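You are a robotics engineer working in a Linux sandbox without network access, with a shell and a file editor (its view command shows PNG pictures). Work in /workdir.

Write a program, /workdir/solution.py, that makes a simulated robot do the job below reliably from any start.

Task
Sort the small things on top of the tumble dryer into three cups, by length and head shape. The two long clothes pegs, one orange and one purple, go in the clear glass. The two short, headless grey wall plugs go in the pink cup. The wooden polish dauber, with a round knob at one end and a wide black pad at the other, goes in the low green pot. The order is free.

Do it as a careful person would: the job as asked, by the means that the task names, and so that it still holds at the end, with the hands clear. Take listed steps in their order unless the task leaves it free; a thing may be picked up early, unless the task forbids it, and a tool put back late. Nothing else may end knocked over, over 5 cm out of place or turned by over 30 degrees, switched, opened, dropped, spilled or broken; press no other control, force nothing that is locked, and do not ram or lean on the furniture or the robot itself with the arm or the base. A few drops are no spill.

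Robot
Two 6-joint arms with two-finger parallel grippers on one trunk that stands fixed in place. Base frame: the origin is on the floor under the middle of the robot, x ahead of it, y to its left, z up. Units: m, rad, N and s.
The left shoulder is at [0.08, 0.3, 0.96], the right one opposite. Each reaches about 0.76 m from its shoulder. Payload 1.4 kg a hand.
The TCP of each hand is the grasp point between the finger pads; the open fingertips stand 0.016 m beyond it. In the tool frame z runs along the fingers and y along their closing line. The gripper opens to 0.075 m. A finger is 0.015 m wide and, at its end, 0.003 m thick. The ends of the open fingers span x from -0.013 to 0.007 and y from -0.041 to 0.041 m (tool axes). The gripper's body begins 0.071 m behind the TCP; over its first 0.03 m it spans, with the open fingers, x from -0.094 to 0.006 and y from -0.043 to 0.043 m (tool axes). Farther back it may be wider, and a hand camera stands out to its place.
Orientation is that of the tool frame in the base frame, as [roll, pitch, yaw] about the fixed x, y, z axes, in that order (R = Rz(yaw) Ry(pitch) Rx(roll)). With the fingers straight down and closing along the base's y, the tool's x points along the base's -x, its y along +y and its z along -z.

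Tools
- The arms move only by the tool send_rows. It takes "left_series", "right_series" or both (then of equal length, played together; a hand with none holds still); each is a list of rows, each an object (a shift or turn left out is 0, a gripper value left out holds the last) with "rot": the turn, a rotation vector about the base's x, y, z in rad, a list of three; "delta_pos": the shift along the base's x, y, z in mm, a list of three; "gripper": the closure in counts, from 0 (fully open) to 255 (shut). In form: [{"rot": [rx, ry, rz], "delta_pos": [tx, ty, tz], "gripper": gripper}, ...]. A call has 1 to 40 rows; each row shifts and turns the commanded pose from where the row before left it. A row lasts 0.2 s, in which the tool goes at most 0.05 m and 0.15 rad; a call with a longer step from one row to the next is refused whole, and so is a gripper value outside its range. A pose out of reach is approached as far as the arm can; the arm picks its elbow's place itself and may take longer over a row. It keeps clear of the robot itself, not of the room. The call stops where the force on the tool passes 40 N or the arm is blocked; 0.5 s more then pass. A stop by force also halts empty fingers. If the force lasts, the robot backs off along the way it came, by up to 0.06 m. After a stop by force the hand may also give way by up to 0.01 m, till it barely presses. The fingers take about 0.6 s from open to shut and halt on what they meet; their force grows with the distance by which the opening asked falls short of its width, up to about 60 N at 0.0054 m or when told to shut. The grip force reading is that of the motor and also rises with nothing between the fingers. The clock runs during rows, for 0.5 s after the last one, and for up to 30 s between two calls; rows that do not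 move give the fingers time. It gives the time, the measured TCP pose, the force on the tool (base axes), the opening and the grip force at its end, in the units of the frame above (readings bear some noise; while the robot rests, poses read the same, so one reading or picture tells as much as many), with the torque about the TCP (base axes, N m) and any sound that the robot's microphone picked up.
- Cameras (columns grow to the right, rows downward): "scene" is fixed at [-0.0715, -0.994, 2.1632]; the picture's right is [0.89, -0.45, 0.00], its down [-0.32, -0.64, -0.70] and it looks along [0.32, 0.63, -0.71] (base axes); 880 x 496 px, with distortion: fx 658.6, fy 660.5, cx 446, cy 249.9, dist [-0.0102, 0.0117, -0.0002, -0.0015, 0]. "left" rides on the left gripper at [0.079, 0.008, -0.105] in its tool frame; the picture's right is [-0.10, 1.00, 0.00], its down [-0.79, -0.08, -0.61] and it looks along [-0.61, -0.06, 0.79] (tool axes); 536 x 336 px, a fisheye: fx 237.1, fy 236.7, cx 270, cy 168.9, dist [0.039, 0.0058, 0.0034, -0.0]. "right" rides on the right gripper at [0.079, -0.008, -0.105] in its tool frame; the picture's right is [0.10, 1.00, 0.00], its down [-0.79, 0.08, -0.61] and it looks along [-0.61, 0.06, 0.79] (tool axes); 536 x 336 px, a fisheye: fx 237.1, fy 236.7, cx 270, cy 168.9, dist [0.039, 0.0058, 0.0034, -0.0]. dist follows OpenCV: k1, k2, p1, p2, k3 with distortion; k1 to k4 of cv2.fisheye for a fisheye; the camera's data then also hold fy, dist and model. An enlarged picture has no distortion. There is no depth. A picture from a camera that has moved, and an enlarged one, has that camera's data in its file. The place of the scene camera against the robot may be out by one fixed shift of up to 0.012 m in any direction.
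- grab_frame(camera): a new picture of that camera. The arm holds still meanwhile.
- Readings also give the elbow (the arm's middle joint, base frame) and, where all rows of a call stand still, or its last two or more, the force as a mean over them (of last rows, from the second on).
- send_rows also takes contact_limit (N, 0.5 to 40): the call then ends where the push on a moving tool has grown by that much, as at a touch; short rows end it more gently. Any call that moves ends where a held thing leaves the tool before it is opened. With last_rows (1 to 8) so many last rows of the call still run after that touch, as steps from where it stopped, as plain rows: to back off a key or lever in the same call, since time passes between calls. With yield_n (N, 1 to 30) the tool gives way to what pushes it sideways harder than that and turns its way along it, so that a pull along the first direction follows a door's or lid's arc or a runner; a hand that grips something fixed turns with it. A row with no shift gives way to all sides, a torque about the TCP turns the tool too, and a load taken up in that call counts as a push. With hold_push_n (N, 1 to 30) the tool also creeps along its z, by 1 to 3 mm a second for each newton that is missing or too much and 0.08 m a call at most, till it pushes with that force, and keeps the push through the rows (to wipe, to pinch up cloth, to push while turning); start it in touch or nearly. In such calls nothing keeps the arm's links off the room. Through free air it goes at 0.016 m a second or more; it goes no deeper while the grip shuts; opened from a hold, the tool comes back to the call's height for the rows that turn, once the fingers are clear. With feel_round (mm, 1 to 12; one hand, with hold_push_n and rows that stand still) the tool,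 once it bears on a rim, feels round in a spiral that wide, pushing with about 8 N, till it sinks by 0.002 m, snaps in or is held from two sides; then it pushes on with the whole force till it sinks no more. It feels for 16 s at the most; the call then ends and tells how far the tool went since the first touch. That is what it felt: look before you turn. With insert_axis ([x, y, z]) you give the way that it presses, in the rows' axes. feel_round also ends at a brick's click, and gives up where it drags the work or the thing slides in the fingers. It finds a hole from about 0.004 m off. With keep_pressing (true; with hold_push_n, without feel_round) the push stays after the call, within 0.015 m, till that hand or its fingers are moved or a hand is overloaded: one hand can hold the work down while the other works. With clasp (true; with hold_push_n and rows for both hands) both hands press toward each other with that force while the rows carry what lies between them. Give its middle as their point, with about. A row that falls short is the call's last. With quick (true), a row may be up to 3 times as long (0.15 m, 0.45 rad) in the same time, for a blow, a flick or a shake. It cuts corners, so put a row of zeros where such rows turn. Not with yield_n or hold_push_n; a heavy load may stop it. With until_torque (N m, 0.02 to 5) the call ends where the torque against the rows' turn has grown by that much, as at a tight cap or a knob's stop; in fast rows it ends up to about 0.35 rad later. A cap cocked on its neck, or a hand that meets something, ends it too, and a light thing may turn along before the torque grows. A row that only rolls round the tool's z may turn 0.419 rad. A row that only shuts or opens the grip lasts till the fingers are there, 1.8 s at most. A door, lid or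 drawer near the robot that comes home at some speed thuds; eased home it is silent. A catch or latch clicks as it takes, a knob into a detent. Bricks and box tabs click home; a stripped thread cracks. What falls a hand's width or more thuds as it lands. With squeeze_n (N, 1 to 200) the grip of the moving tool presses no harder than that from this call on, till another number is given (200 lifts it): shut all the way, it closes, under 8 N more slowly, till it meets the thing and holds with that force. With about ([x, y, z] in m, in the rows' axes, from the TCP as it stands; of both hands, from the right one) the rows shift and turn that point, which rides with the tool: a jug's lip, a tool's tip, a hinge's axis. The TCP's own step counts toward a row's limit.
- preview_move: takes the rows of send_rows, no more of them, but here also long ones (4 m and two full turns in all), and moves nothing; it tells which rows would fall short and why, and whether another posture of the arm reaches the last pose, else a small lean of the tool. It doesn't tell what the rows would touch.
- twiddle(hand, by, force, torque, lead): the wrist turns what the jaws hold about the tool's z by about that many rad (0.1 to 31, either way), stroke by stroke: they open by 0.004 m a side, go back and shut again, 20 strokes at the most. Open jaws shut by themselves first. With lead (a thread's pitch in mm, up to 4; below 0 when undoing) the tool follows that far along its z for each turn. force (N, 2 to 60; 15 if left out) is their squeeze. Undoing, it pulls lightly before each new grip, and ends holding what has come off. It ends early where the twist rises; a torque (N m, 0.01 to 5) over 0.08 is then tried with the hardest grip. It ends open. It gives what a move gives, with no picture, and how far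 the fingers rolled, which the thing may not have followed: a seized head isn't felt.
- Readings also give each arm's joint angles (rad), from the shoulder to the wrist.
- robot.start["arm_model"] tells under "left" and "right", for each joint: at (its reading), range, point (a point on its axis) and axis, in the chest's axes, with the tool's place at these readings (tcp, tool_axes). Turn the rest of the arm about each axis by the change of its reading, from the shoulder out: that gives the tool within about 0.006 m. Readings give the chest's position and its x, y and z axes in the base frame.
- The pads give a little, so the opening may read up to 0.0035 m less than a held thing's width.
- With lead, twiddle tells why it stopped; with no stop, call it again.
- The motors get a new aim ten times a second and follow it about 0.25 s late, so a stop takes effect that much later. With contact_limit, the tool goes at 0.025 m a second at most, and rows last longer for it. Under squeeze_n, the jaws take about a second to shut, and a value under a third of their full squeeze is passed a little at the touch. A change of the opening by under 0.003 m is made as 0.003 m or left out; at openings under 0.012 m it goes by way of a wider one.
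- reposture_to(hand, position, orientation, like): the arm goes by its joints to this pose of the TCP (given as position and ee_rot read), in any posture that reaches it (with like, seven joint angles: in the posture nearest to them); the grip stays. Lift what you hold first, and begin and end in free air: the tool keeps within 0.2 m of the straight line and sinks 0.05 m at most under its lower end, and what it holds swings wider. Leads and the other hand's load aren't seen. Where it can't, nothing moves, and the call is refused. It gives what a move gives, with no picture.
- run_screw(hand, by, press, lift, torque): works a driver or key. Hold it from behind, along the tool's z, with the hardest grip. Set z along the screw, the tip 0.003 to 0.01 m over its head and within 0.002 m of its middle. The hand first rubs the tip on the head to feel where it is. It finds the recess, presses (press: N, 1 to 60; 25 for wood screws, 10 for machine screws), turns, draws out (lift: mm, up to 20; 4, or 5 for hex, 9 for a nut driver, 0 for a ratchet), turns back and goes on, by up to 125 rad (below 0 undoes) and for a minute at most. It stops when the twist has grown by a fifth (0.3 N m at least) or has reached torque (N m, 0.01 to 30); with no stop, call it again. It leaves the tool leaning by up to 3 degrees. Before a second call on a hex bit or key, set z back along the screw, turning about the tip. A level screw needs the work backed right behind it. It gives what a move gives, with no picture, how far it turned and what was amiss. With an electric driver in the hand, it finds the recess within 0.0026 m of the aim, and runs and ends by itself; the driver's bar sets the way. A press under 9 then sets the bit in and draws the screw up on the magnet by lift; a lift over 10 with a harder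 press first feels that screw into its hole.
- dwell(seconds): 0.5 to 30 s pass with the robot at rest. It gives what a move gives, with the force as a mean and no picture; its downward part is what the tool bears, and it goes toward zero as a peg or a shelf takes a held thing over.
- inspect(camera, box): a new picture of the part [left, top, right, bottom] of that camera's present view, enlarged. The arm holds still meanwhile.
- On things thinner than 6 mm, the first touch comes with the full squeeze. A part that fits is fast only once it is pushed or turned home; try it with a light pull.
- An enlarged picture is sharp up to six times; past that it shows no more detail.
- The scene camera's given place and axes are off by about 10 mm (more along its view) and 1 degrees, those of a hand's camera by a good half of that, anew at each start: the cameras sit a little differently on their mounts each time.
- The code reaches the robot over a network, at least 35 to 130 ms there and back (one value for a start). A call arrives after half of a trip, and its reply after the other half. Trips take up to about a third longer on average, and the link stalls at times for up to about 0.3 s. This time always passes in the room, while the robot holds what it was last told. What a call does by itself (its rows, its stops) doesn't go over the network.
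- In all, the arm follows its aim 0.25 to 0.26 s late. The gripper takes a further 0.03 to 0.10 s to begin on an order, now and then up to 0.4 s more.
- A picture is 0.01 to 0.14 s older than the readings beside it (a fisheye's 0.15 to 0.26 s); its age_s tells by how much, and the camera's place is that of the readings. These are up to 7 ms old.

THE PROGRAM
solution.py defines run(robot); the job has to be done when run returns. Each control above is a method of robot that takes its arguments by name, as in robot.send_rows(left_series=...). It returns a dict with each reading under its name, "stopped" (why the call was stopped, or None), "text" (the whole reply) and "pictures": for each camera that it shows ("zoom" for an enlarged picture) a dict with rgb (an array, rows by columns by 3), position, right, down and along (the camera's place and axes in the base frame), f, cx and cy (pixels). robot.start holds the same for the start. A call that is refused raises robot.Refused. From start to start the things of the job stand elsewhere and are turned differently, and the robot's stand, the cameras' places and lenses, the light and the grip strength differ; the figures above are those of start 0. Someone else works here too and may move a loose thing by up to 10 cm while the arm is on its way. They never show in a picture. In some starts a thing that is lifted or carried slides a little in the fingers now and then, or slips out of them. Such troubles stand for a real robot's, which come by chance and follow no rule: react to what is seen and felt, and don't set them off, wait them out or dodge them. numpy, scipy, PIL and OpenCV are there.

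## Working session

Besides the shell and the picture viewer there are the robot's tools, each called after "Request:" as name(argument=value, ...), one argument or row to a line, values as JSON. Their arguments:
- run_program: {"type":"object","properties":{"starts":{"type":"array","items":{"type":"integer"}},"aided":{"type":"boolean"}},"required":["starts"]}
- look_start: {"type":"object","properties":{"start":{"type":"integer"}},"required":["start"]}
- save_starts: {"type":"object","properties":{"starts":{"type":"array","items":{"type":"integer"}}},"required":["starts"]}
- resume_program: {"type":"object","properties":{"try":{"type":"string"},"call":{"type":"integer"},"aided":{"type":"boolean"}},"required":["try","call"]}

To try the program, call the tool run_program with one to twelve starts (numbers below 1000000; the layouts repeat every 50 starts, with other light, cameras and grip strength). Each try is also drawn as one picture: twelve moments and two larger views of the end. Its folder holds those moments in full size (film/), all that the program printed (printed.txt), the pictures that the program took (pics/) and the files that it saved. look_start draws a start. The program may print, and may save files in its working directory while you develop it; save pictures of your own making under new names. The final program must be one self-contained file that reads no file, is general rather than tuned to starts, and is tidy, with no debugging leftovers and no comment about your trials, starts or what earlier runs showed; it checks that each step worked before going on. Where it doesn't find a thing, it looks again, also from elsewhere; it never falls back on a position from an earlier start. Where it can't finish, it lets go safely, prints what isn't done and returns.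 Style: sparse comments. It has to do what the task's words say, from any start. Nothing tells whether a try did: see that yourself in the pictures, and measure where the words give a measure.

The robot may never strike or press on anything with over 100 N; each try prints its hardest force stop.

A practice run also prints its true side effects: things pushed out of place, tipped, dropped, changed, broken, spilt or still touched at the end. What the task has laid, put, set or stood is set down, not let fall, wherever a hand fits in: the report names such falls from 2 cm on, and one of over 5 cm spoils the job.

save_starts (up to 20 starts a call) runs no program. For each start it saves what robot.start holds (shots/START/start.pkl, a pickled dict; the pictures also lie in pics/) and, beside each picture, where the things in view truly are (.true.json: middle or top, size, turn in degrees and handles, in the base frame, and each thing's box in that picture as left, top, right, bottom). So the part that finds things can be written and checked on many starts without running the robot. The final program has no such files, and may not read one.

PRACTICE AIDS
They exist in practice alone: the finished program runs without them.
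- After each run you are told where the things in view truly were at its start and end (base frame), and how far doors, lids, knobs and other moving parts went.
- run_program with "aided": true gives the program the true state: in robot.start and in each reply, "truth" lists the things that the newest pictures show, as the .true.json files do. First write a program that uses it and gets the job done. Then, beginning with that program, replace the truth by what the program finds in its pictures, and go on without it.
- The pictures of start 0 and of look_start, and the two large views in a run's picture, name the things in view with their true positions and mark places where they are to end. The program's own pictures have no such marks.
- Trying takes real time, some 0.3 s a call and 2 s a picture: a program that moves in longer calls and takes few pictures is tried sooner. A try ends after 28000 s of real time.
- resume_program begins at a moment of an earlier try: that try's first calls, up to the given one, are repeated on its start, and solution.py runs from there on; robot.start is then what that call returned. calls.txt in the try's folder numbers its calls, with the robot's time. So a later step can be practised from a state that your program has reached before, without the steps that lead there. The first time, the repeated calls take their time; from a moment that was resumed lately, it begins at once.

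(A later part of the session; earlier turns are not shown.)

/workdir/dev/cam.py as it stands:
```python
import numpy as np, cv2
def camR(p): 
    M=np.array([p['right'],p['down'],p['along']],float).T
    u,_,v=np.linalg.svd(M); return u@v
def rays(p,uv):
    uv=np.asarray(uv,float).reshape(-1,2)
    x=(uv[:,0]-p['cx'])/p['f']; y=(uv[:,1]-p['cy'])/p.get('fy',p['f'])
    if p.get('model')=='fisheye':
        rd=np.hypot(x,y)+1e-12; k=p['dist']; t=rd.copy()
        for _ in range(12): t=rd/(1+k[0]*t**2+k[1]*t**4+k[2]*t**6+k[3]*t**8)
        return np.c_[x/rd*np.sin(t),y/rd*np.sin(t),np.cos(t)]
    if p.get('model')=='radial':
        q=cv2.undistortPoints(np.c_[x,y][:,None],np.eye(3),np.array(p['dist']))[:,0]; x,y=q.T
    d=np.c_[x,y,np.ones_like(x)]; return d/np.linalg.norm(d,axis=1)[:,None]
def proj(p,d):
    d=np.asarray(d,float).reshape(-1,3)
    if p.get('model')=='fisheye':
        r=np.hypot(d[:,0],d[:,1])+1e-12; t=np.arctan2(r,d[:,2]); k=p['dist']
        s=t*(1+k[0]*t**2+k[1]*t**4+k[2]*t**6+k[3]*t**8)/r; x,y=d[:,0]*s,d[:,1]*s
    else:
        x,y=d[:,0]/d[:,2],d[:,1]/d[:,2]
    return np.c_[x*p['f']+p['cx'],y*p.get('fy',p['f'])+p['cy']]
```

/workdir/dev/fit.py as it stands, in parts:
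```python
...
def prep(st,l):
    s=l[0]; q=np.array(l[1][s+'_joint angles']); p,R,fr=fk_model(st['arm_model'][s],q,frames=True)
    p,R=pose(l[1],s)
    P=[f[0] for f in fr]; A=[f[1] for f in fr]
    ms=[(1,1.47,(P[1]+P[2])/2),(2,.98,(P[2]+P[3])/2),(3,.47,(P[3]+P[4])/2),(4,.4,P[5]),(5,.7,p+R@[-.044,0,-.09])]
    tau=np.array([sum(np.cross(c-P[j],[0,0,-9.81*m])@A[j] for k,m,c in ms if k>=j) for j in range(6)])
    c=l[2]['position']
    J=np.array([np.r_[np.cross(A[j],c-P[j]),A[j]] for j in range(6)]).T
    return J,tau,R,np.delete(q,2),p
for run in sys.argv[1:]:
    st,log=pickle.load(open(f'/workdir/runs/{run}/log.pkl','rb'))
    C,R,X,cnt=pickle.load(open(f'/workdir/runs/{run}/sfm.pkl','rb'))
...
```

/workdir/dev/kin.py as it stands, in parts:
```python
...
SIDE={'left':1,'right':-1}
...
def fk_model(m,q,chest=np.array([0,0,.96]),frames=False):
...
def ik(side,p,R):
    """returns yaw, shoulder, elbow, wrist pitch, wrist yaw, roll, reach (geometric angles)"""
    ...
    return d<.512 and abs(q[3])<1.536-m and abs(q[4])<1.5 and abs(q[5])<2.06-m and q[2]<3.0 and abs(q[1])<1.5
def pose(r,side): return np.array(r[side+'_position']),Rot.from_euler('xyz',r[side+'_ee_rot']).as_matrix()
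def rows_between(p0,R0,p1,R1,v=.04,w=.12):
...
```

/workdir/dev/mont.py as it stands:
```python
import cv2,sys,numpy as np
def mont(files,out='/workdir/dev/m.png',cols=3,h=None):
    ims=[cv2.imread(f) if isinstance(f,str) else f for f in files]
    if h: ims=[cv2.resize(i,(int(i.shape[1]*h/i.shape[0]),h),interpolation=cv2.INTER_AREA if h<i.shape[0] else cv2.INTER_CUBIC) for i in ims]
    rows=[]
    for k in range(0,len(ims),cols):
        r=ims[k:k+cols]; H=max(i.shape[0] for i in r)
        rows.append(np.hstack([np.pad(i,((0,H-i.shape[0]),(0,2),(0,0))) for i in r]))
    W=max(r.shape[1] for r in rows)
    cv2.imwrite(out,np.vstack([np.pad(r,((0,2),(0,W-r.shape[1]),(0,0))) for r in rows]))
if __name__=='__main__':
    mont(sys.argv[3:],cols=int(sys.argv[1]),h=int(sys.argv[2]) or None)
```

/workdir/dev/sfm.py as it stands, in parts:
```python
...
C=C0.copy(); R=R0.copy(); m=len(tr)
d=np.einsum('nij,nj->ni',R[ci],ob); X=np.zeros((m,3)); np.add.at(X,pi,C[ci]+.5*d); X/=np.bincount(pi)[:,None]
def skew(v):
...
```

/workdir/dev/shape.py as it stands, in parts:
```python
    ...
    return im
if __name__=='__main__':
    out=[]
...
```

View /workdir/dev/m1.png

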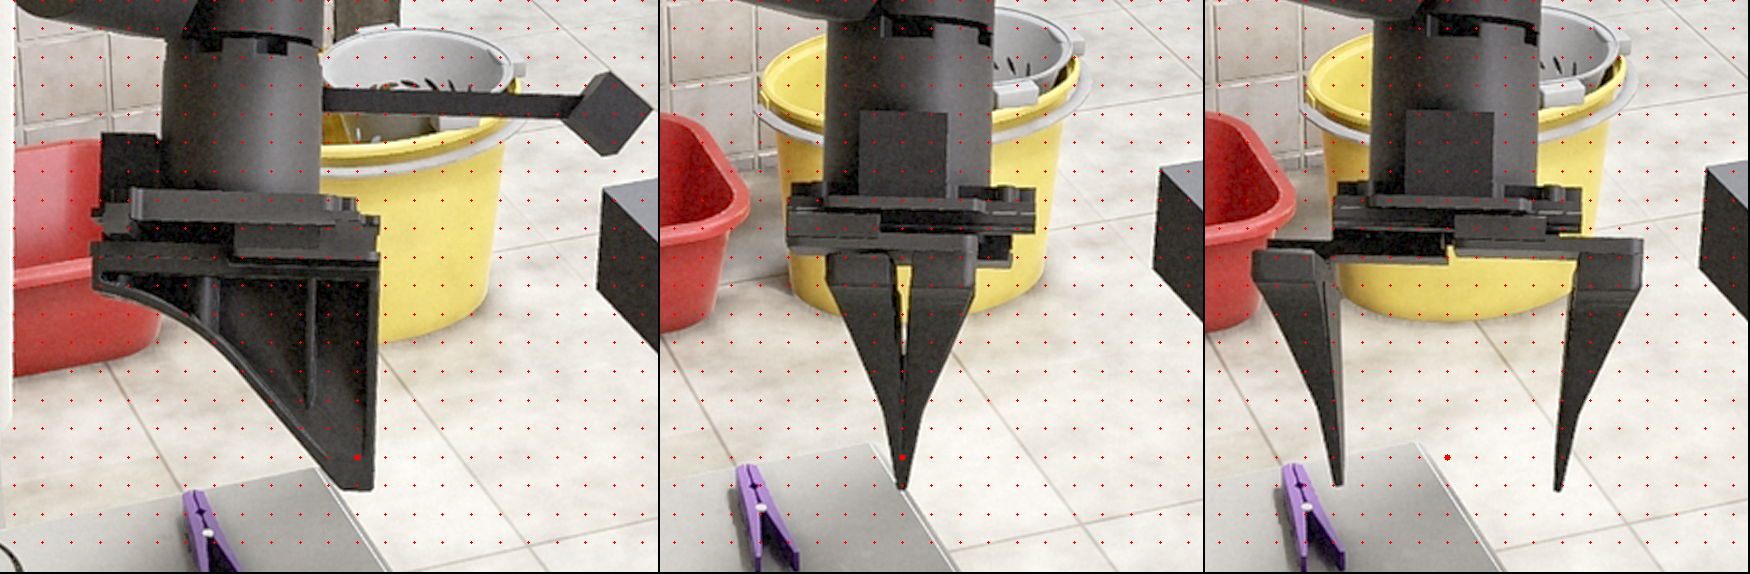

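View /workdir/dev/m.png

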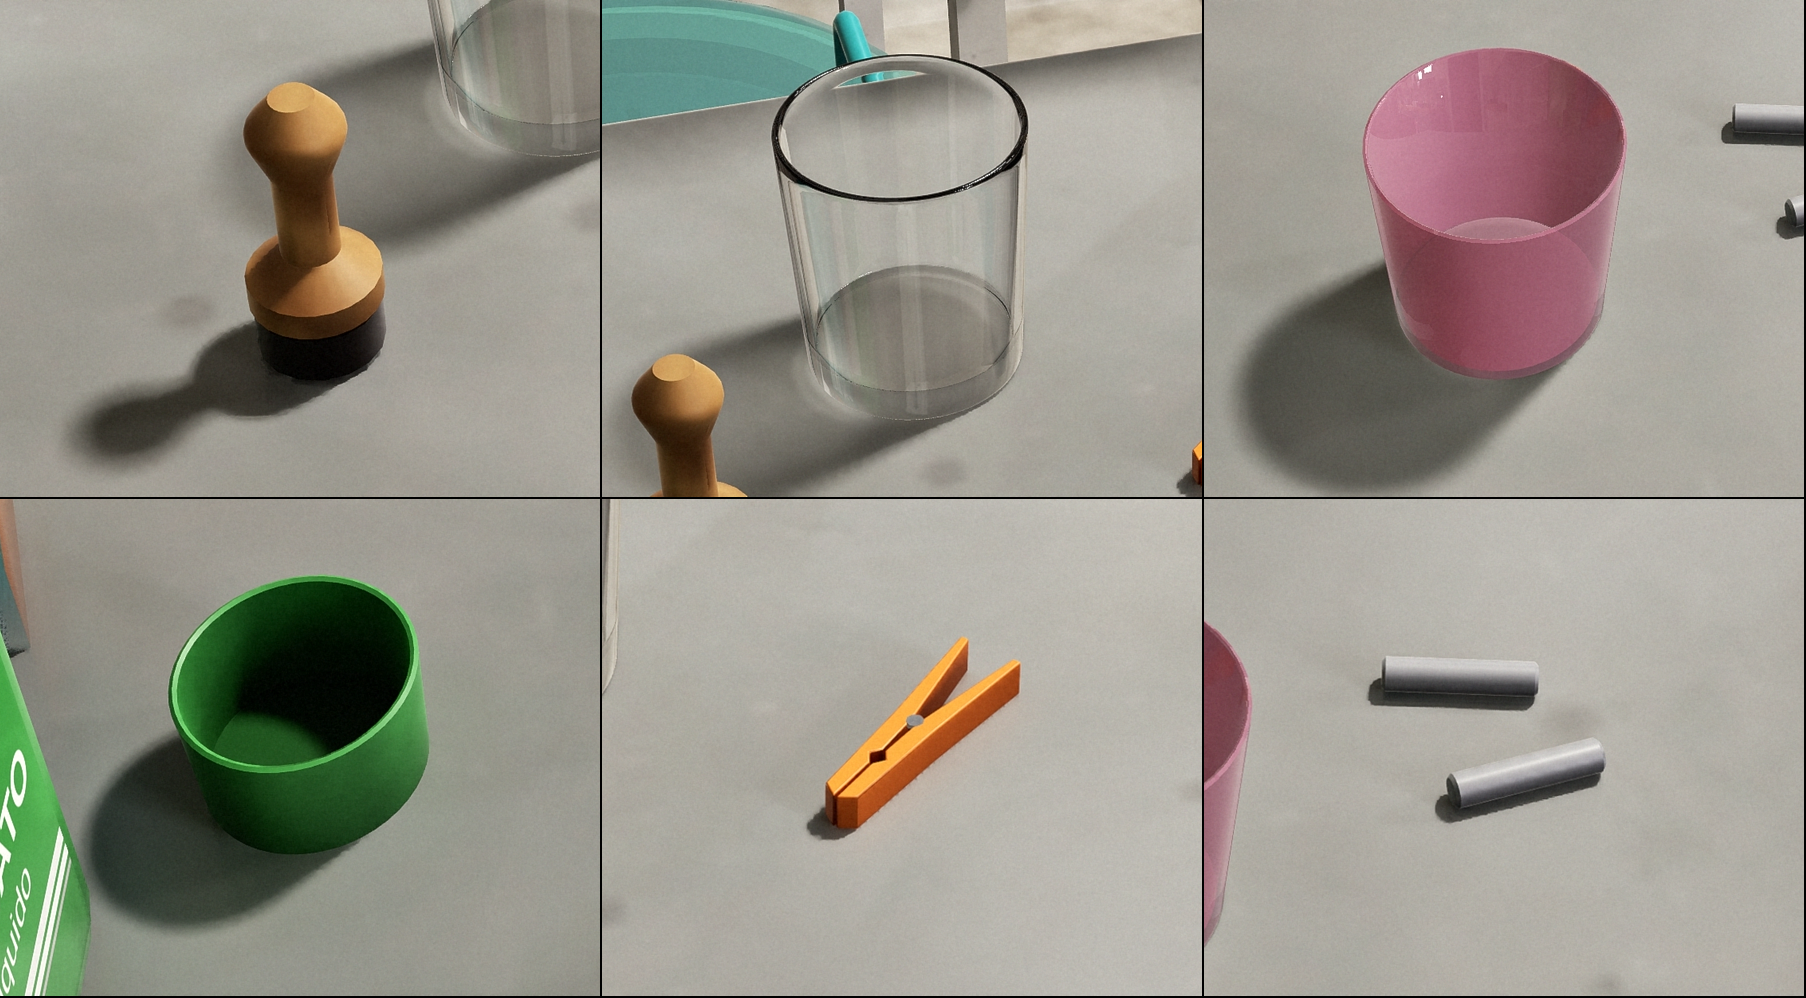

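```bash
cd /workdir; cat > dev/cal.py <<'E'
import sys,pickle,cv2,numpy as np,time
sys.path.insert(0,'/workdir/dev')
from kin import *; from cam import *
np.set_printoptions(linewidth=200,suppress=True,precision=2)
D=np.radians
SIG=np.r_[D([.6,.6,.8,2.5,2.5,2.]),D([.05,.1,.3]),D(.25),[.005]*3,D([.4]*3)]
DEV=np.r_[[.0005]*3,D([.08]*3)]
def rot(v): return cv2.Rodrigues(np.asarray(v,float))[0]
class Shot:
    def __init__(s,st,l):
        s.k=int(l[0]=='right'); q=np.array(l[1][l[0]+'_joint angles']); _,_,fr=fk_model(st['arm_model'][l[0]],q,frames=True)
        s.p,s.R=pose(l[1],l[0]); s.P=[f[0] for f in fr]; s.A=[f[1] for f in fr]; P,A=s.P,s.A
        ms=[(1,1.47,(P[1]+P[2])/2),(2,.98,(P[2]+P[3])/2),(3,.47,(P[3]+P[4])/2),(4,.4,P[5]),(5,.7,s.p+s.R@[-.044,0,-.09])]
        s.tau=np.array([sum(np.cross(c-P[j],[0,0,-9.81*m])@A[j] for k,m,c in ms if k>=j) for j in range(6)])
        s.c=s.R.T@(l[2]['position']-s.p); s.Rc=s.R.T@camR(l[2]); s.pic=l[2]
    def tool(s,th):
        dq=th[:6].copy(); dq[1:4]+=th[6:9]*(s.tau[1:4]); dq[4]+=th[9]*np.tanh(s.tau[4]/.05)
        p,R=s.p,s.R
        for j in range(5,-1,-1):
            Q=rot(s.A[j]*dq[j]); p=s.P[j]+Q@(p-s.P[j]); R=Q@R
        return p,R
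    def cam(s,th,dev=np.zeros(6)):
        p,R=s.tool(th); return p+R@(s.c+th[10:13])+dev[:3], rot(dev[3:])@R@rot(th[13:16])@s.Rc
def feats(log):
    sift=cv2.SIFT_create(contrastThreshold=0.015); M={}
    for s in SIDE:
        G=np.array([l[2]['rgb'].mean(2) for l in log if l[0]==s]); M[s]=cv2.erode((np.median(G,0)>60).astype(np.uint8),np.ones((13,13),np.uint8))
    F=[]
    for l in log:
        k,d=sift.detectAndCompute(cv2.cvtColor(l[2]['rgb'],cv2.COLOR_RGB2GRAY),M[l[0]])
        F.append((rays(l[2],np.array([a.pt for a in k])-.25),np.sqrt(d/d.sum(1,keepdims=True))))
    return F
def match(F,i,j):
    S=F[i][1]@F[j][1].T; b=S.argmax(1); top=np.partition(S,-2,axis=1)[:,-2:]
    good=(1-top[:,1]<.6*(1-top[:,0]))&(S.argmax(0)[b]==np.arange(len(b)))
    return F[i][0][good],F[j][0][b[good]]
def epi(ca,a,cb,b):
    t=cb-ca; na=np.cross(t,a); nb=np.cross(t,b)
    return np.sum(na*b,1)/np.sqrt(np.sum(na*na+nb*nb,1)+1e-12)
def calib(S,M,th0=None,mean=np.zeros(16)):
    n=len(S); I=np.concatenate([[i]*len(u) for (i,j),(u,v) in M.items()]).astype(int); J=np.concatenate([[j]*len(u) for (i,j),(u,v) in M.items()]).astype(int)
    U=np.concatenate([m[0] for m in M.values()]); V=np.concatenate([m[1] for m in M.values()])
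    sig=np.r_[SIG,SIG,np.tile(DEV,n)]; x=np.zeros(len(sig)); mu=np.r_[mean,mean,np.zeros(6*n)]; x=mu.copy()
    import scipy.sparse as sp
    for sc in [.06,.06,.03,.03,.015,.015,.008,.004,.004,.002,.002,.002,.002,.002]:
        C=np.zeros((n,3)); R=np.zeros((n,3,3)); A=np.zeros((n,6,len(x)))
        for i,s in enumerate(S):
            th=x[16*s.k:16*s.k+16]; dv=x[32+6*i:38+6*i]; C[i],R[i]=s.cam(th,dv); A[i,:,32+6*i:38+6*i]=np.eye(6)
            for k in range(16):
                c,r=s.cam(th+1e-4*np.eye(16)[k],dv); w=r@R[i].T; A[i,:,16*s.k+k]=np.r_[c-C[i],w[2,1],w[0,2],w[1,0]]*1e4
        a=np.einsum('nij,nj->ni',R[I],U); b=np.einsum('nij,nj->ni',R[J],V); ca,cb=C[I],C[J]; r=epi(ca,a,cb,b)
        E=np.eye(3)*1e-6
        gc=np.array([epi(ca+e,a,cb,b)-r for e in E]).T*1e6; ga=np.array([epi(ca,a+np.cross(e,a),cb,b)-r for e in E]).T*1e6; gb=np.array([epi(ca,a,cb,b+np.cross(e,b))-r for e in E]).T*1e6
        w=1/(1+(r/sc)**2)/max(sc,.002)/1.5
        G=sp.csr_matrix(((np.c_[gc,ga,-gc,gb]*w[:,None]).ravel(),np.c_[I[:,None]*6+np.arange(6),J[:,None]*6+np.arange(6)].ravel(),np.arange(len(r)+1)*12),shape=(len(r),6*n))
        A=A.reshape(6*n,-1); H=A.T@(G.T@G).toarray()@A+np.diag(sig**-2.)
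        x-=np.linalg.solve(H,A.T@(G.T@(r*w))+(x-mu)/sig**2)
    return x[:32].reshape(2,16),x[32:].reshape(-1,6),(np.abs(r)<.003).sum(),len(r),np.sqrt(np.diag(np.linalg.inv(H)))[:32].reshape(2,16)
def show(th): 
    for t in th: print('   off',np.degrees(t[:6]),'flex',np.degrees(t[6:10]),'mount',t[10:13]*1000,np.degrees(t[13:]))
if __name__=='__main__':
  for run in sys.argv[1:]:
    st,log=pickle.load(open(f'/workdir/runs/{run}/log.pkl','rb')); S=[Shot(st,l) for l in log]; F=feats(log); n=len(S)
    M={(i,j):match(F,i,j) for i in range(n) for j in range(i+1,n) if np.linalg.norm(S[i].pic['position']-S[j].pic['position'])>.02 and S[i].pic['along']@S[j].pic['along']>.3}
    th,dev,a,b,sd=calib(S,M); print(run,a,b,'dev',dev[:,:3].std(0)*1000,np.degrees(dev[:,3:].std(0))); show(th); show(sd)
    ref=[s.cam(th[s.k],d) for s,d in zip(S,dev)]; pickle.dump((th,ref),open(f'/workdir/runs/{run}/ref.pkl','wb'))
    rng=np.random.default_rng(0)
    for m in (4,6,8):
      for rep in range(3):
        ids=sorted(list(rng.choice(40,m,False))+list(40+rng.choice(40,m,False))); t0=time.time()
        t2,d2,a,b,_=calib([S[i] for i in ids],{(ids.index(i),ids.index(j)):v for (i,j),v in M.items() if i in ids and j in ids})
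        e=[]; f=[]
        for s,(c,R) in zip(S,ref):
            c2,R2=s.cam(t2[s.k]); e.append(np.r_[(c2+R2[:,2]*.15-c-R[:,2]*.15)*1000,np.degrees(Rot.from_matrix(R2@R.T).as_rotvec())])
        e=np.array(e); print(m,a,b,'mean',e.mean(0),'sd',e.std(0),'mount',(t2-th)[:,10:13].ravel()*1000,round(time.time()-t0,1))
E
python dev/cal.py 004_start8 004_start1
python - <<'E'
import sys,pickle; sys.path.insert(0,'/workdir/dev')
from cal import *
for run in('004_start8','004_start1'):
  st,log=pickle.load(open(f'/workdir/runs/{run}/log.pkl','rb'))
  for s in SIDE:
    L=[l for l in log if l[0]==s]; qc=np.array([ik(s,*l[3])[0] for l in L]); qm=np.array([ik(s,*pose(l[1],s))[0] for l in L]); E=np.degrees(qm-qc)
    sg=np.array([np.sign(qc[i]-ik(s,L[i][3][0]*.9+L[i-1][3][0]*.1,Rot.from_rotvec(.1*Rot.from_matrix(L[i-1][3][1]@L[i][3][1].T).as_rotvec()).as_matrix()@L[i][3][1])[0]) for i in range(1,len(L))])
    E=E[1:]
    print(s,'pos',np.array([np.median(E[sg[:,j]>0,j]) for j in range(6)]),'neg',np.array([np.median(E[sg[:,j]<0,j]) for j in range(6)]),'sd',np.array([E[sg[:,j]>0,j].std() for j in range(6)]))
E
```

```text
004_start8 105502 150424 dev [0.31 0.57 0.26] [0.05 0.04 0.11]
   off [-0.28 -0.12  0.2  -0.08 -2.27  0.03] flex [0.03 0.02 0.22 0.11] mount [ 3.5  -2.9   0.63] [-0.   -0.68  0.06]
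   off [ 0.35 -0.34  0.02  1.36  2.74  1.16] flex [0.05 0.05 0.23 0.19] mount [-2.57  4.74 -1.93] [-0.3  -0.58 -0.03]
   off [0.05 0.11 0.28 0.1  0.04 0.39] flex [0.01 0.04 0.06 0.02] mount [0.16 0.87 0.31] [0.02 0.02 0.39]
   off [0.05 0.1  0.34 0.12 0.04 0.39] flex [0.01 0.05 0.07 0.02] mount [0.15 0.82 0.34] [0.02 0.02 0.39]
4 1074 1506 mean [ 1.74 -1.23  0.33  0.03 -0.05 -0.17] sd [0.91 1.52 1.14 0.13 0.09 0.16] mount [-2.37  0.04  0.86 -0.3  -0.08  1.3 ] 0.2
4 708 1068 mean [ 0.81  0.96  2.84  0.14 -0.36  0.07] sd [0.75 1.96 1.04 0.2  0.14 0.21] mount [ 0.73  1.03 -2.16  0.48  0.54  0.38] 0.2
4 825 1251 mean [-0.31 -1.61  2.52  0.   -0.06  0.02] sd [0.88 1.09 0.7  0.1  0.11 0.12] mount [-0.49 -0.63 -1.96 -1.39 -0.36 -1.62] 0.2
6 2667 3675 mean [ 0.57 -1.9   0.67 -0.06  0.03 -0.13] sd [0.88 1.13 0.65 0.08 0.13 0.16] mount [-1.23 -0.56 -1.5   0.65  0.81 -0.58] 0.3
6 2576 3448 mean [-0.65 -0.67  0.58 -0.06  0.09 -0.06] sd [0.47 0.92 0.55 0.07 0.1  0.13] mount [ 0.64  0.7  -1.36  0.95 -0.09 -2.47] 0.3
6 1992 2807 mean [ 0.13 -1.42 -1.17  0.03  0.   -0.08] sd [0.79 1.65 0.73 0.08 0.09 0.15] mount [-0.83  1.05  2.19  1.82 -0.87 -0.1 ] 0.3
8 4094 5846 mean [-1.07 -0.26  2.1  -0.01  0.05 -0.05] sd [0.72 0.84 0.51 0.08 0.07 0.13] mount [ 0.04  0.65 -1.43  0.09  0.55 -2.02] 0.4
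8 5594 7396 mean [ 0.55 -0.1   0.43 -0.11 -0.14  0.06] sd [0.66 0.79 0.61 0.11 0.09 0.13] mount [ 0.52  0.1  -0.57 -0.6   0.98 -0.12] 0.4
8 3140 4532 mean [-0.46  1.1  -0.15 -0.02 -0.02  0.05] sd [0.5  0.87 0.39 0.08 0.07 0.12] mount [-0.11  0.34 -0.38  0.7  -0.12 -1.17] 0.4
004_start1 74324 109559 dev [0.4  0.6  0.52] [0.09 0.1  0.11]
   off [ 0.64  0.23 -0.32  2.91  0.54  0.47] flex [0.04 0.01 0.22 0.1 ] mount [-3.6  -0.17 -0.43] [ 0.3  -0.41 -0.01]
   off [-0.25  0.21  0.65  3.99  0.07 -2.33] flex [ 0.05 -0.11  0.27  0.19] mount [  2.11  -2.39 -10.31] [ 0.13 -0.19 -0.06]
   off [0.05 0.12 0.3  0.11 0.04 0.39] flex [0.01 0.04 0.06 0.02] mount [0.18 0.82 0.33] [0.03 0.02 0.39]
   off [0.05 0.1  0.35 0.12 0.04 0.39] flex [0.01 0.05 0.07 0.02] mount [0.17 0.85 0.34] [0.02 0.02 0.39]
4 689 974 mean [ 0.63  2.56 -2.59  0.03 -0.01  0.2 ] sd [1.45 1.48 1.44 0.15 0.18 0.17] mount [-0.74 -0.24  0.19 -1.22 -0.24  5.11] 0.2
4 407 706 mean [ 4.18  3.77 -1.52  0.11 -0.93  0.33] sd [1.81 2.19 2.01 0.26 0.18 0.17] mount [ 2.65  0.83  0.22 -1.88  0.76  6.25] 0.2
4 681 1035 mean [-0.45  2.6   1.53 -0.14 -0.41  0.38] sd [1.43 1.48 1.73 0.17 0.15 0.12] mount [ 1.51 -1.31 -2.15 -1.51  2.17  1.4 ] 0.2
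6 1598 2543 mean [ 3.58  3.39 -9.42  0.43  0.57  0.26] sd [1.88 2.15 2.46 0.25 0.28 0.22] mount [-0.01 -3.34  3.22 -1.05 -1.65  6.24] 0.3
6 1531 2178 mean [-1.19 -0.66 -0.36 -0.09  0.   -0.04] sd [0.61 0.95 1.39 0.1  0.11 0.13] mount [ 0.66 -0.82 -0.06 -0.19  0.05 -1.32] 0.3
6 1169 1833 mean [ 0.32  2.6  -5.14  0.42  0.54  0.35] sd [1.36 1.52 2.13 0.22 0.22 0.17] mount [0.44 1.17 2.12 2.11 0.63 0.94] 0.3
8 3350 4708 mean [-1.72  0.41  1.23 -0.15 -0.13  0.1 ] sd [0.77 1.09 1.38 0.11 0.12 0.15] mount [ 1.37  0.33 -3.01 -0.76  0.21  0.04] 0.4
8 4110 5529 mean [ 0.86  1.39 -1.36 -0.14 -0.2   0.11] sd [1.01 1.06 1.08 0.13 0.13 0.15] mount [ 1.51  0.25  0.42 -1.05  1.03  1.27] 0.4
8 2077 3333 mean [ 0.42  4.77 -6.9   0.29  0.46  0.36] sd [1.78 1.37 1.61 0.19 0.2  0.18] mount [ 0.31 -0.96  0.18  0.09  2.75  6.51] 0.4
left pos [ 0.09 -0.79 -0.16 -0.97 -0.3  -0.32] neg [0.23 0.58 1.32 0.26 0.29 0.27] sd [0.19 0.48 0.52 0.62 0.29 0.22]
right pos [ 0.24 -0.83 -0.   -0.59 -0.56 -0.22] neg [ 0.37  0.56  0.91  0.31 -0.06  0.65] sd [0.34 0.6  0.53 0.68 0.21 0.19]
left pos [-0.09 -0.95  0.21 -0.99 -0.23 -0.44] neg [ 0.14  0.53  1.32 -0.14  0.45  0.24] sd [0.14 0.41 0.19 0.5  0.3  0.15]
right pos [ 0.19 -0.62 -0.16 -0.52 -0.51 -0.22] neg [ 0.36  0.62  0.86  0.37 -0.08  0.4 ] sd [0.14 0.65 0.42 0.49 0.17 0.14]
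```

```bash
cd /workdir; stat -c '%y %n' runs/004_start*/pics/000_left.png runs/004_start*/log.pkl; ps aux --sort=-%cpu | head -4 | cut -c1-150
cat > dev/base.py <<'E'
import cv2
import numpy as np
from scipy.spatial.transform import Rotation

SIGN = {"left": 1, "right": -1}
UP = np.array([0.0, 0.0, 1.0])
TABLE = 0.85
OPENING = 0.075

# Arm geometry. Joints: yaw, shoulder, elbow, wrist pitch, wrist yaw, roll.
BASE, SHOULDER, UPPER, FORE, LINK, KINK = np.array([0.06, 0.3, 0.96]), 0.02, 0.264, 0.2523, 0.074, 0.24
WRIST = np.array([-0.0436, 0.0, -0.1665])
DOWN = np.diag([-1.0, 1.0, -1.0])
LOW = np.array([-1.6, -1.45, 0.46, -1.49, -1.4, -2.01])
HIGH = np.array([1.6, 1.9, 2.95, 1.49, 1.4, 2.01])
# Finger sections along the tool's z: z, x of the back edge, thickness.
FINGER = np.array([[16, -7, 2.5], [4, -15, 4.5], [-10, -27, 7.5], [-19, -35, 10.5],
                   [-40, -55, 18.5], [-49, -70, 22], [-55, -93, 25], [-70, -93, 26]]) / 1000
FRONT = 0.0065
CAMERA = np.array([0.087, 0.0, -0.115])


def turn(axis, angle):
    angle = np.asarray(angle, float)
    i, j = (axis + 1) % 3, (axis + 2) % 3
    R = np.zeros(angle.shape + (3, 3))
    R[..., axis, axis] = 1
    R[..., i, i] = R[..., j, j] = np.cos(angle)
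    R[..., j, i] = np.sin(angle)
    R[..., i, j] = -np.sin(angle)
    return R


def unit(v):
    return v / (np.linalg.norm(v, axis=-1, keepdims=True) + 1e-12)


def aim(yaw, tilt, side=0.0, roll=0.0):
    return turn(2, yaw) @ turn(1, -np.asarray(tilt)) @ turn(0, side) @ DOWN @ turn(2, roll)


def base_of(side):
    return BASE * [1, SIGN[side], 1]


def forward(side, q):
    yaw, a, b, c, s, roll = np.moveaxis(np.asarray(q, float), -1, 0)
    tilt = np.pi - a - b - c
    r = SHOULDER + UPPER * np.sin(a) + FORE * np.sin(a + b - KINK) + LINK * np.sin(tilt)
    z = UPPER * np.cos(a) + FORE * np.cos(a + b - KINK) - LINK * np.cos(tilt)
    R = aim(yaw, tilt, s, roll)
    return base_of(side) + np.stack([r * np.cos(yaw), r * np.sin(yaw), z], -1) - R @ WRIST, R


def inverse(side, p, R):
    w = p + R @ WRIST - base_of(side)
    yaw = np.arctan2(w[..., 1], w[..., 0])
    A = turn(2, -yaw) @ R
    s = np.arcsin(np.clip(A[..., 1, 2], -1, 1))
    tilt = np.arctan2(A[..., 0, 2], -A[..., 2, 2])
    roll = np.arctan2(-A[..., 1, 0], A[..., 1, 1]) * -1
    r = np.hypot(w[..., 0], w[..., 1]) - SHOULDER - LINK * np.sin(tilt)
    z = w[..., 2] + LINK * np.cos(tilt)
    bend = np.arccos(np.clip((r * r + z * z - UPPER ** 2 - FORE ** 2) / (2 * UPPER * FORE), -1, 1))
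    a = np.arctan2(r, z) - np.arctan2(FORE * np.sin(bend), UPPER + FORE * np.cos(bend))
    return np.stack([yaw, a, bend + KINK, np.pi - a - bend - KINK - tilt, s, -roll], -1)


def box(x, y, z):
    return np.stack(np.meshgrid(x, y, z), -1).reshape(-1, 3)


def hand_pieces(width):
    """Convex pieces of fingers and body, as points on their edges."""
    pieces = []
    for sign in (1, -1):
        for a, b in zip(FINGER, FINGER[1:]):
            pieces.append(np.vstack([box(np.linspace(back, FRONT, 4), sign * (width / 2 + np.array([0, thick])), [z])
                                     for z, back, thick in np.linspace(a, b, 3)]))
    pieces.append(box([-0.094, FRONT], np.linspace(-0.044, 0.044, 7), [-0.063, -0.09]))
    pieces.append(box([-0.07, -0.014], np.linspace(-0.03, 0.03, 5), [-0.09, -0.15]))
    return pieces
E
cat > dev/t1.py <<'E'
import sys,pickle; sys.path.insert(0,'/workdir/dev')
import base as B, kin, numpy as np, cv2
from cam import *; from mont import mont
import cal
rng=np.random.default_rng(0)
q=rng.uniform([-1,0,.6,-1,-1,-2],[1,1,2,1.4,1,2],(5,6)); p,R=B.forward('left',q)
print(np.abs(B.inverse('left',p,R)-q).max(0), kin.ik('left',p[0],R[0])[0]-q[0])
out=[]
for run in ('004_start8','004_start1'):
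    st,log=pickle.load(open(f'/workdir/runs/{run}/log.pkl','rb')); th,ref=pickle.load(open(f'/workdir/runs/{run}/ref.pkl','rb'))
    for k,s in enumerate(('left','right')):
      for pic,r,w in ((st['pictures'][s],st,.075),(log[40*k+2][2],log[40*k+2][1],0)):
        S=cal.Shot(st,(s,r,pic)); im=cv2.resize(pic['rgb'][:,:,::-1],None,fx=2,fy=2,interpolation=cv2.INTER_CUBIC)
        im=(255*(im/255.)**.6).astype(np.uint8)
        for P in B.hand_pieces(w):
            uv=proj(pic,(P-S.c-th[k][10:13])@(cal.rot(th[k][13:])@S.Rc))*2+.5
            cv2.polylines(im,[cv2.convexHull(np.round(uv*8).astype(np.int32))],True,(0,0,255),1,cv2.LINE_AA,3)
        out.append(im[230:,170:900] if w else im[230:,390:680])
mont(out,cols=4)
E
python dev/t1.py
```

```text
1970-01-01 00:00:00.000000000 +0000 runs/004_start1/pics/000_left.png
1970-01-01 00:00:00.000000000 +0000 runs/004_start8/pics/000_left.png
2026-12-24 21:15:16.291679472 +0000 runs/004_start1/log.pkl
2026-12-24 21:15:15.575679442 +0000 runs/004_start8/log.pkl
USER       PID %CPU %MEM    VSZ   RSS TTY      STAT START   TIME COMMAND
root         1  0.2  0.3  64672 12812 ?        S<Ll 20:43   0:07 /process_api --firecracker-init --addr 0.0.0.0:2024 --max-ws-buffer-size 32768 --bloc
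root      1560  0.1  0.0      0     0 ?        I    21:25   0:00 [kdamond.0]
[0.   0.   0.   6.28 0.   3.98] [ 0.   -0.    0.    6.28  0.   -0.  ]
```

View /workdir/dev/m.png

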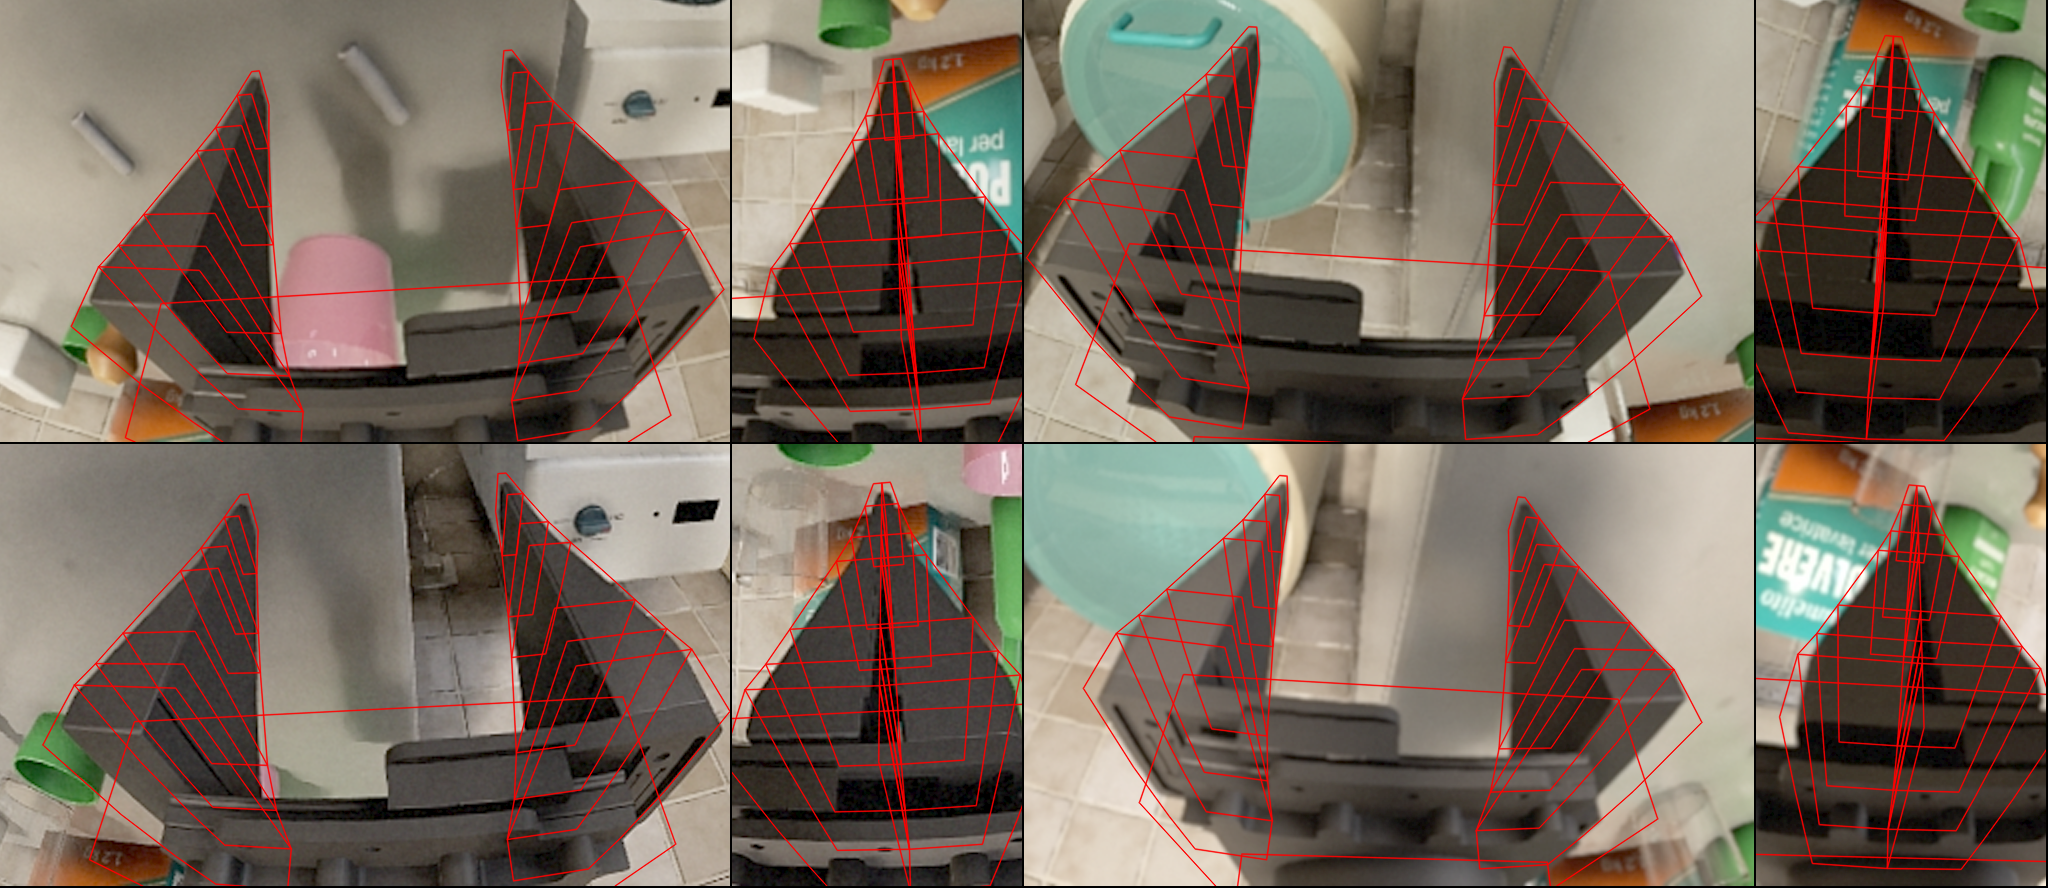

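```bash
cd /workdir; python - <<'E'
s=open('dev/base.py').read()
s=s.replace("roll = np.arctan2(-A[..., 1, 0], A[..., 1, 1]) * -1","roll = np.arctan2(A[..., 1, 0], A[..., 1, 1])").replace("s, -roll], -1)","s, roll], -1)")
open('dev/base.py','w').write(s)
E
cat > dev/survey_t.py <<'E'
import sys,pickle; sys.path.insert(0,'/workdir/dev')
from base import *
import cam
from mont import mont
np.set_printoptions(precision=2,suppress=True,linewidth=160)
st=pickle.load(open('/workdir/shots/0/start.pkl','rb')); pic=st['pictures']['left']
mask=np.zeros((336,536),np.uint8)
Rc=np.array([[-.1,1,0],[-.79,-.08,-.61],[-.61,-.06,.79]]).T; c=np.array([.079,.008,-.105])
for P in hand_pieces(0): cv2.fillConvexPoly(mask,cv2.convexHull(cam.proj(pic,(P-c)@Rc).astype(np.int32)),1)
def solve(p,tilt,side,roll):
    yaw=0
    for _ in range(20): q=inverse('left',np.array(p),aim(yaw,tilt,side,roll)); yaw=q[0]
    return q
X,Y=np.meshgrid(np.arange(.25,.9,.005),np.arange(-.4,.4,.005),indexing='ij'); G=np.stack([X,Y,0*X+.85],-1).reshape(-1,3)
def cover(q):
    p,R=forward('left',q); d=(G-p-R@c)@(R@Rc); uv=cam.proj(pic,d); u,v=uv.T
    ok=(u>0)&(u<535)&(v>0)&(v<335)&(np.hypot(u-270,v-169)<265); ok[ok]=mask[v[ok].astype(int),u[ok].astype(int)]==0
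    L=np.linalg.norm(d,axis=1); h=(p+R@c)[2]-.85
    return (ok*np.sqrt(h/L)/L*.25).reshape(X.shape)
if __name__=='__main__':
  out=[]
  for a in [((.30,.27,.99),-.1,0,0),((.33,.10,.99),-.05,0,.5),((.47,.14,1.03),.3,.35,1.57),((.62,.08,1.06),.75,.25,1.9),((.56,.30,1.04),.5,-.35,-1.7),((.60,.12,1.03),.75,0,0),
           ((.47,.14,1.03),.3,-.35,1.57),((.62,.08,1.06),.75,-.25,1.9),((.56,.30,1.04),.5,.35,-1.7),((.47,.14,1.03),.3,.35,-1.57),((.62,.2,1.06),.75,.4,-1.9),((.47,.3,1.03),.3,-.35,1.57)]:
    q=solve(*a); p,R=forward('left',q); print(a,q,((q>LOW)&(q<HIGH)).all(),'cam',p+R@c,(R@Rc)[:,2])
    im=cv2.applyColorMap((np.clip(cover(q),0,1)*255).astype(np.uint8)[::-1,::-1],cv2.COLORMAP_JET); cv2.rectangle(im,(20,10),(140,110),(255,255,255),1); out.append(im)
  mont(out,cols=6)
E
python dev/survey_t.py
```

```text
((0.3, 0.27, 0.99), -0.1, 0, 0) [-0.12  0.14  1.66  1.44 -0.   -0.  ] True cam [0.23 0.29 1.1 ] [ 0.52 -0.13 -0.85]
((0.33, 0.1, 0.99), -0.05, 0, 0.5) [-0.7   0.45  1.24  1.5   0.    0.5 ] False cam [0.31 0.17 1.1 ] [ 0.13 -0.56 -0.81]
((0.47, 0.14, 1.03), 0.3, 0.35, 1.57) [-0.6   0.37  1.33  1.15  0.35  1.57] True cam [0.47 0.19 1.15] [ 0.02 -0.38 -0.93]
((0.62, 0.08, 1.06), 0.75, 0.25, 1.9) [-0.51  0.67  0.94  0.78  0.25  1.9 ] True cam [0.59 0.15 1.17] [ 0.21 -0.51 -0.83]
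((0.56, 0.3, 1.04), 0.5, -0.35, -1.7) [ 0.2   0.43  1.27  0.94 -0.35 -1.7 ] True cam [0.51 0.25 1.15] [ 0.37  0.38 -0.84]
((0.6, 0.12, 1.03), 0.75, 0, 0) [-0.32  0.74  0.74  0.91 -0.    0.  ] True cam [0.48 0.17 1.05] [ 0.92 -0.37 -0.16]
((0.47, 0.14, 1.03), 0.3, -0.35, 1.57) [-0.34  0.4   1.17  1.28 -0.35  1.57] True cam [0.49 0.25 1.1 ] [-0.18 -0.83 -0.53]
((0.62, 0.08, 1.06), 0.75, -0.25, 1.9) [-0.37  0.64  0.93  0.82 -0.25  1.9 ] True cam [0.62 0.18 1.14] [-0.04 -0.77 -0.63]
((0.56, 0.3, 1.04), 0.5, 0.35, -1.7) [-0.03  0.43  1.17  1.04  0.35 -1.7 ] True cam [0.52 0.19 1.1 ] [ 0.27  0.84 -0.48]
((0.47, 0.14, 1.03), 0.3, 0.35, -1.57) [-0.41  0.4   1.17  1.28  0.35 -1.57] True cam [0.4  0.05 1.1 ] [ 0.53  0.69 -0.49]
((0.62, 0.2, 1.06), 0.75, 0.4, -1.9) [-0.22  0.48  1.19  0.72  0.4  -1.9 ] True cam [0.56 0.1  1.12] [ 0.42  0.78 -0.46]
((0.47, 0.3, 1.03), 0.3, -0.35, 1.57) [ 0.04  0.27  1.34  1.23 -0.35  1.57] True cam [0.45 0.41 1.1 ] [ 0.13 -0.84 -0.53]
```

View /workdir/dev/m.png

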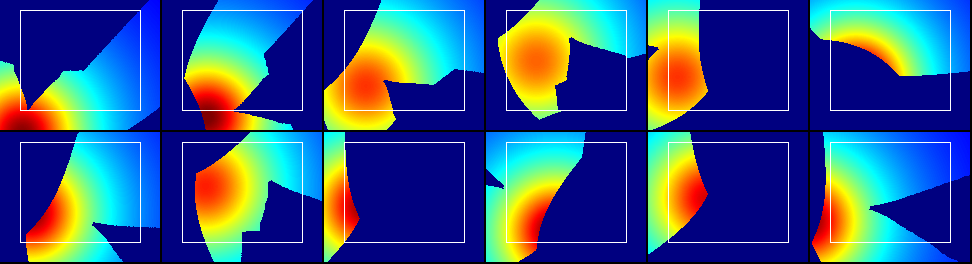

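```bash
cd /workdir; cat > dev/survey_o.py <<'E'
from survey_t import *
rng=np.random.default_rng(2)
H=np.vstack(hand_pieces(0)+[CAMERA+box([-.015,.015],[-.015,.015],[-.015,.015])])
q=rng.uniform([-1.0,-.3,.6,0,-.6,-1.9],[.4,.9,2.2,1.42,.6,1.9],(60000,6)); p,R=forward('left',q)
lo=(np.einsum('nj,kj->nk',R[:,2],H)+p[:,2:]).min(1); mx=(np.einsum('nj,kj->nk',R[:,0],H)+p[:,:1]).max(1); my=(np.einsum('nj,kj->nk',R[:,1],H)+p[:,1:2]).min(1)
tilt=np.pi-q[:,1:4].sum(1)
g=(lo>.985)&(lo<1.08)&(mx<.66)&(my>-.1)&(tilt<1.0)&(p[:,0]>.25); q=q[g]; tilt=tilt[g]; print(len(q))
W=((X>.3)&(X<.82)&(np.abs(Y)<.35))*np.where(X<.68,1,.5)
slots=[(np.abs(q[:,5])<.4)&(tilt<.25),(q[:,5]>1.1)&(q[:,4]>.2),(q[:,5]>1.1)&(q[:,4]<-.2),(q[:,5]<-1.1),(np.abs(q[:,5])<.7)&(tilt>.6)]
cand=[rng.permutation(np.nonzero(s)[0])[:250] for s in slots]; C={i:cover(q[i]).astype(np.float32) for c in cand for i in c}
def tot(ids):
    A=np.array([C[i] for i in ids]); A=np.concatenate([A,A[:,:,::-1]]); return np.sort(A,0)[::-1]
def score(ids):
    A=tot(ids); return (W*(np.log(A[0]+.1)+np.log(A[1]+.1)+.7*np.log(A[2]+.1)+.3*np.log(A[3]+.1))).sum()
ids=[c[0] for c in cand]
for it in range(3):
    for k,c in enumerate(cand): ids[k]=max(c,key=lambda i:score(ids[:k]+[i]+ids[k+1:]))
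    print(score(ids))
out=[]
for i in ids: p,R=forward('left',q[i]); print(list(map(float,np.round(q[i],2))),'tcp',p,'cam',p+R@CAMERA,round(tilt[i],2))
for A in [C[i] for i in ids]+list(tot(ids)[:3]):
    im=cv2.applyColorMap((np.clip(A,0,1)*255).astype(np.uint8)[::-1,::-1],cv2.COLORMAP_JET); cv2.rectangle(im,(20,10),(140,110),(255,255,255),1); out.append(im)
mont(out,cols=8)
E
cd dev; python survey_o.py
```

```text
6209
-9974.105191007257
-9820.520111560822
-9705.254124730825
[-0.25, 0.19, 1.41, 1.35, -0.35, -0.1] tcp [0.35 0.16 1.04] cam [0.26 0.22 1.13] 0.19
[-0.51, 0.6, 1.11, 1.21, 0.55, 1.87] tcp [0.53 0.17 1.02] cam [0.53 0.19 1.16] 0.22
[-0.74, 0.43, 1.32, 0.86, -0.23, 1.83] tcp [ 0.44 -0.05  1.01] cam [0.49 0.05 1.1 ] 0.52
[0.11, 0.38, 1.48, 0.97, -0.58, -1.68] tcp [0.5  0.22 1.01] cam [0.47 0.21 1.15] 0.3
[-0.09, 0.53, 1.21, 0.78, -0.43, -0.62] tcp [0.55 0.16 1.01] cam [0.42 0.18 1.07] 0.62
```

View /workdir/dev/m.png

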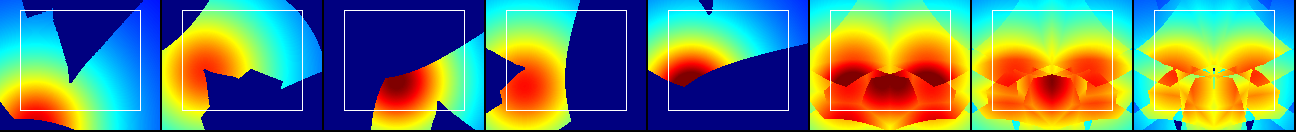

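```bash
cd /workdir; cat > dev/collect.py <<'E'
import sys, pickle, time
sys.path.insert(0,'/workdir/dev')
from base import *
SURVEY=np.array([[-0.25,0.19,1.41,1.35,-0.35,-0.1],[-0.09,0.53,1.21,0.78,-0.43,-0.62],[0.11,0.38,1.48,0.97,-0.58,-1.68],[-0.51,0.6,1.11,1.21,0.55,1.87],[-0.74,0.43,1.32,0.86,-0.23,1.83]])
PARK=np.array([.75,-.05,1.6,1.2,0,0])
def mir(s,q): return q*[SIGN[s],1,1,1,SIGN[s],SIGN[s]]
def pose(r,s): return np.array(r[s+'_position']),Rotation.from_euler('xyz',r[s+'_ee_rot']).as_matrix()
def rows(s,cmd,q1):
    q0=inverse(s,*cmd); p,R=forward(s,np.linspace(q0,q1,20))
    n=int(max(np.linalg.norm(np.diff(p,axis=0),axis=1).max()*19/.04,Rotation.from_matrix(R[1:]@R[:-1].transpose(0,2,1)).magnitude().max()*19/.14))+1
    p,R=forward(s,np.linspace(q0,q1,n+1)); p[0],R[0]=cmd
    return [{'delta_pos':(1000*a).tolist(),'rot':b.tolist()} for a,b in zip(np.diff(p,axis=0),Rotation.from_matrix(R[1:]@R[:-1].transpose(0,2,1)).as_rotvec())],(p[-1],R[-1])
def run(robot):
    r=robot.start; cmd={s:pose(r,s) for s in SIGN}; log=[]; t0=time.time()
    def go(**qs):
        nonlocal r
        ser={}
        for s,q in qs.items(): ser[s+'_series'],cmd[s]=rows(s,cmd[s],q)
        n=max(map(len,ser.values()))+1
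        for v in ser.values(): v+=[{} for _ in range(n-len(v))]; v[0]['gripper']=255
        for k in range(0,n,40): r=robot.send_rows(**{a:b[k:k+40] for a,b in ser.items()})
        bad=[k for k in r if 'reach' in k]
        if bad or r['stopped']: print(bad,r['stopped'])
    def lift(s):
        p,R=cmd[s]; q=inverse(s,p,R); return inverse(s,p+[0,0,.13],aim(q[0],.25,q[4],q[5]))
    r0=r
    for s in SIGN:
        p,R=cmd[s]; ser,cmd[s]=rows(s,cmd[s],inverse(s,p+[0,0,.06],R)); r=robot.send_rows(**{s+'_series':ser})
    def lift(s):
        p,R=cmd[s]; q=inverse(s,p,R); return inverse(s,p+[0,0,.07],aim(q[0],.25,q[4],q[5]))
    go(left=lift('left'),right=lift('right'))
    for s,o in (('left','right'),('right','left')):
        for k,q in enumerate(SURVEY):
            go(**({s:mir(s,q),o:mir(o,PARK)} if k==0 and s=='left' else {s:mir(s,q)}))
            f=robot.grab_frame(camera=s)
            log.append((s,{k:v for k,v in r.items() if k not in('pictures','truth')},f['pictures'][s],f.get('truth')))
        if s=='left': go(left=PARK)
    f=robot.grab_frame(camera='scene')
    pickle.dump((robot.start,log,f['pictures']['scene']),open('log.pkl','wb'))
    print(round(time.time()-t0))
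E
cp dev/collect.py solution.py; cd dev; python - <<'E'
from collect import *
H=np.vstack(hand_pieces(0)+[CAMERA+box([-.015,.015],[-.015,.015],[-.015,.015])])
L=[PARK]+list(SURVEY)+[PARK]
print(forward('left',PARK)[0])
for a,b in zip(L,L[1:]):
    p,R=forward('left',np.linspace(a,b,20)); X=np.einsum('nij,kj->nki',R,H)+p[:,None]; print(X.min((0,1)).round(3),X.max((0,1)).round(3))
E
```

```text
[0.28101675 0.50589843 1.04979049]
[0.166 0.131 1.022] [0.453 0.581 1.215]
[0.239 0.131 0.995] [0.609 0.287 1.199]
[0.394 0.146 0.995] [0.609 0.362 1.177]
[0.335 0.053 0.939] [0.56  0.362 1.182]
[ 0.323 -0.09   0.982] [0.56  0.212 1.182]
[ 0.166 -0.09   0.994] [0.526 0.581 1.215]
```

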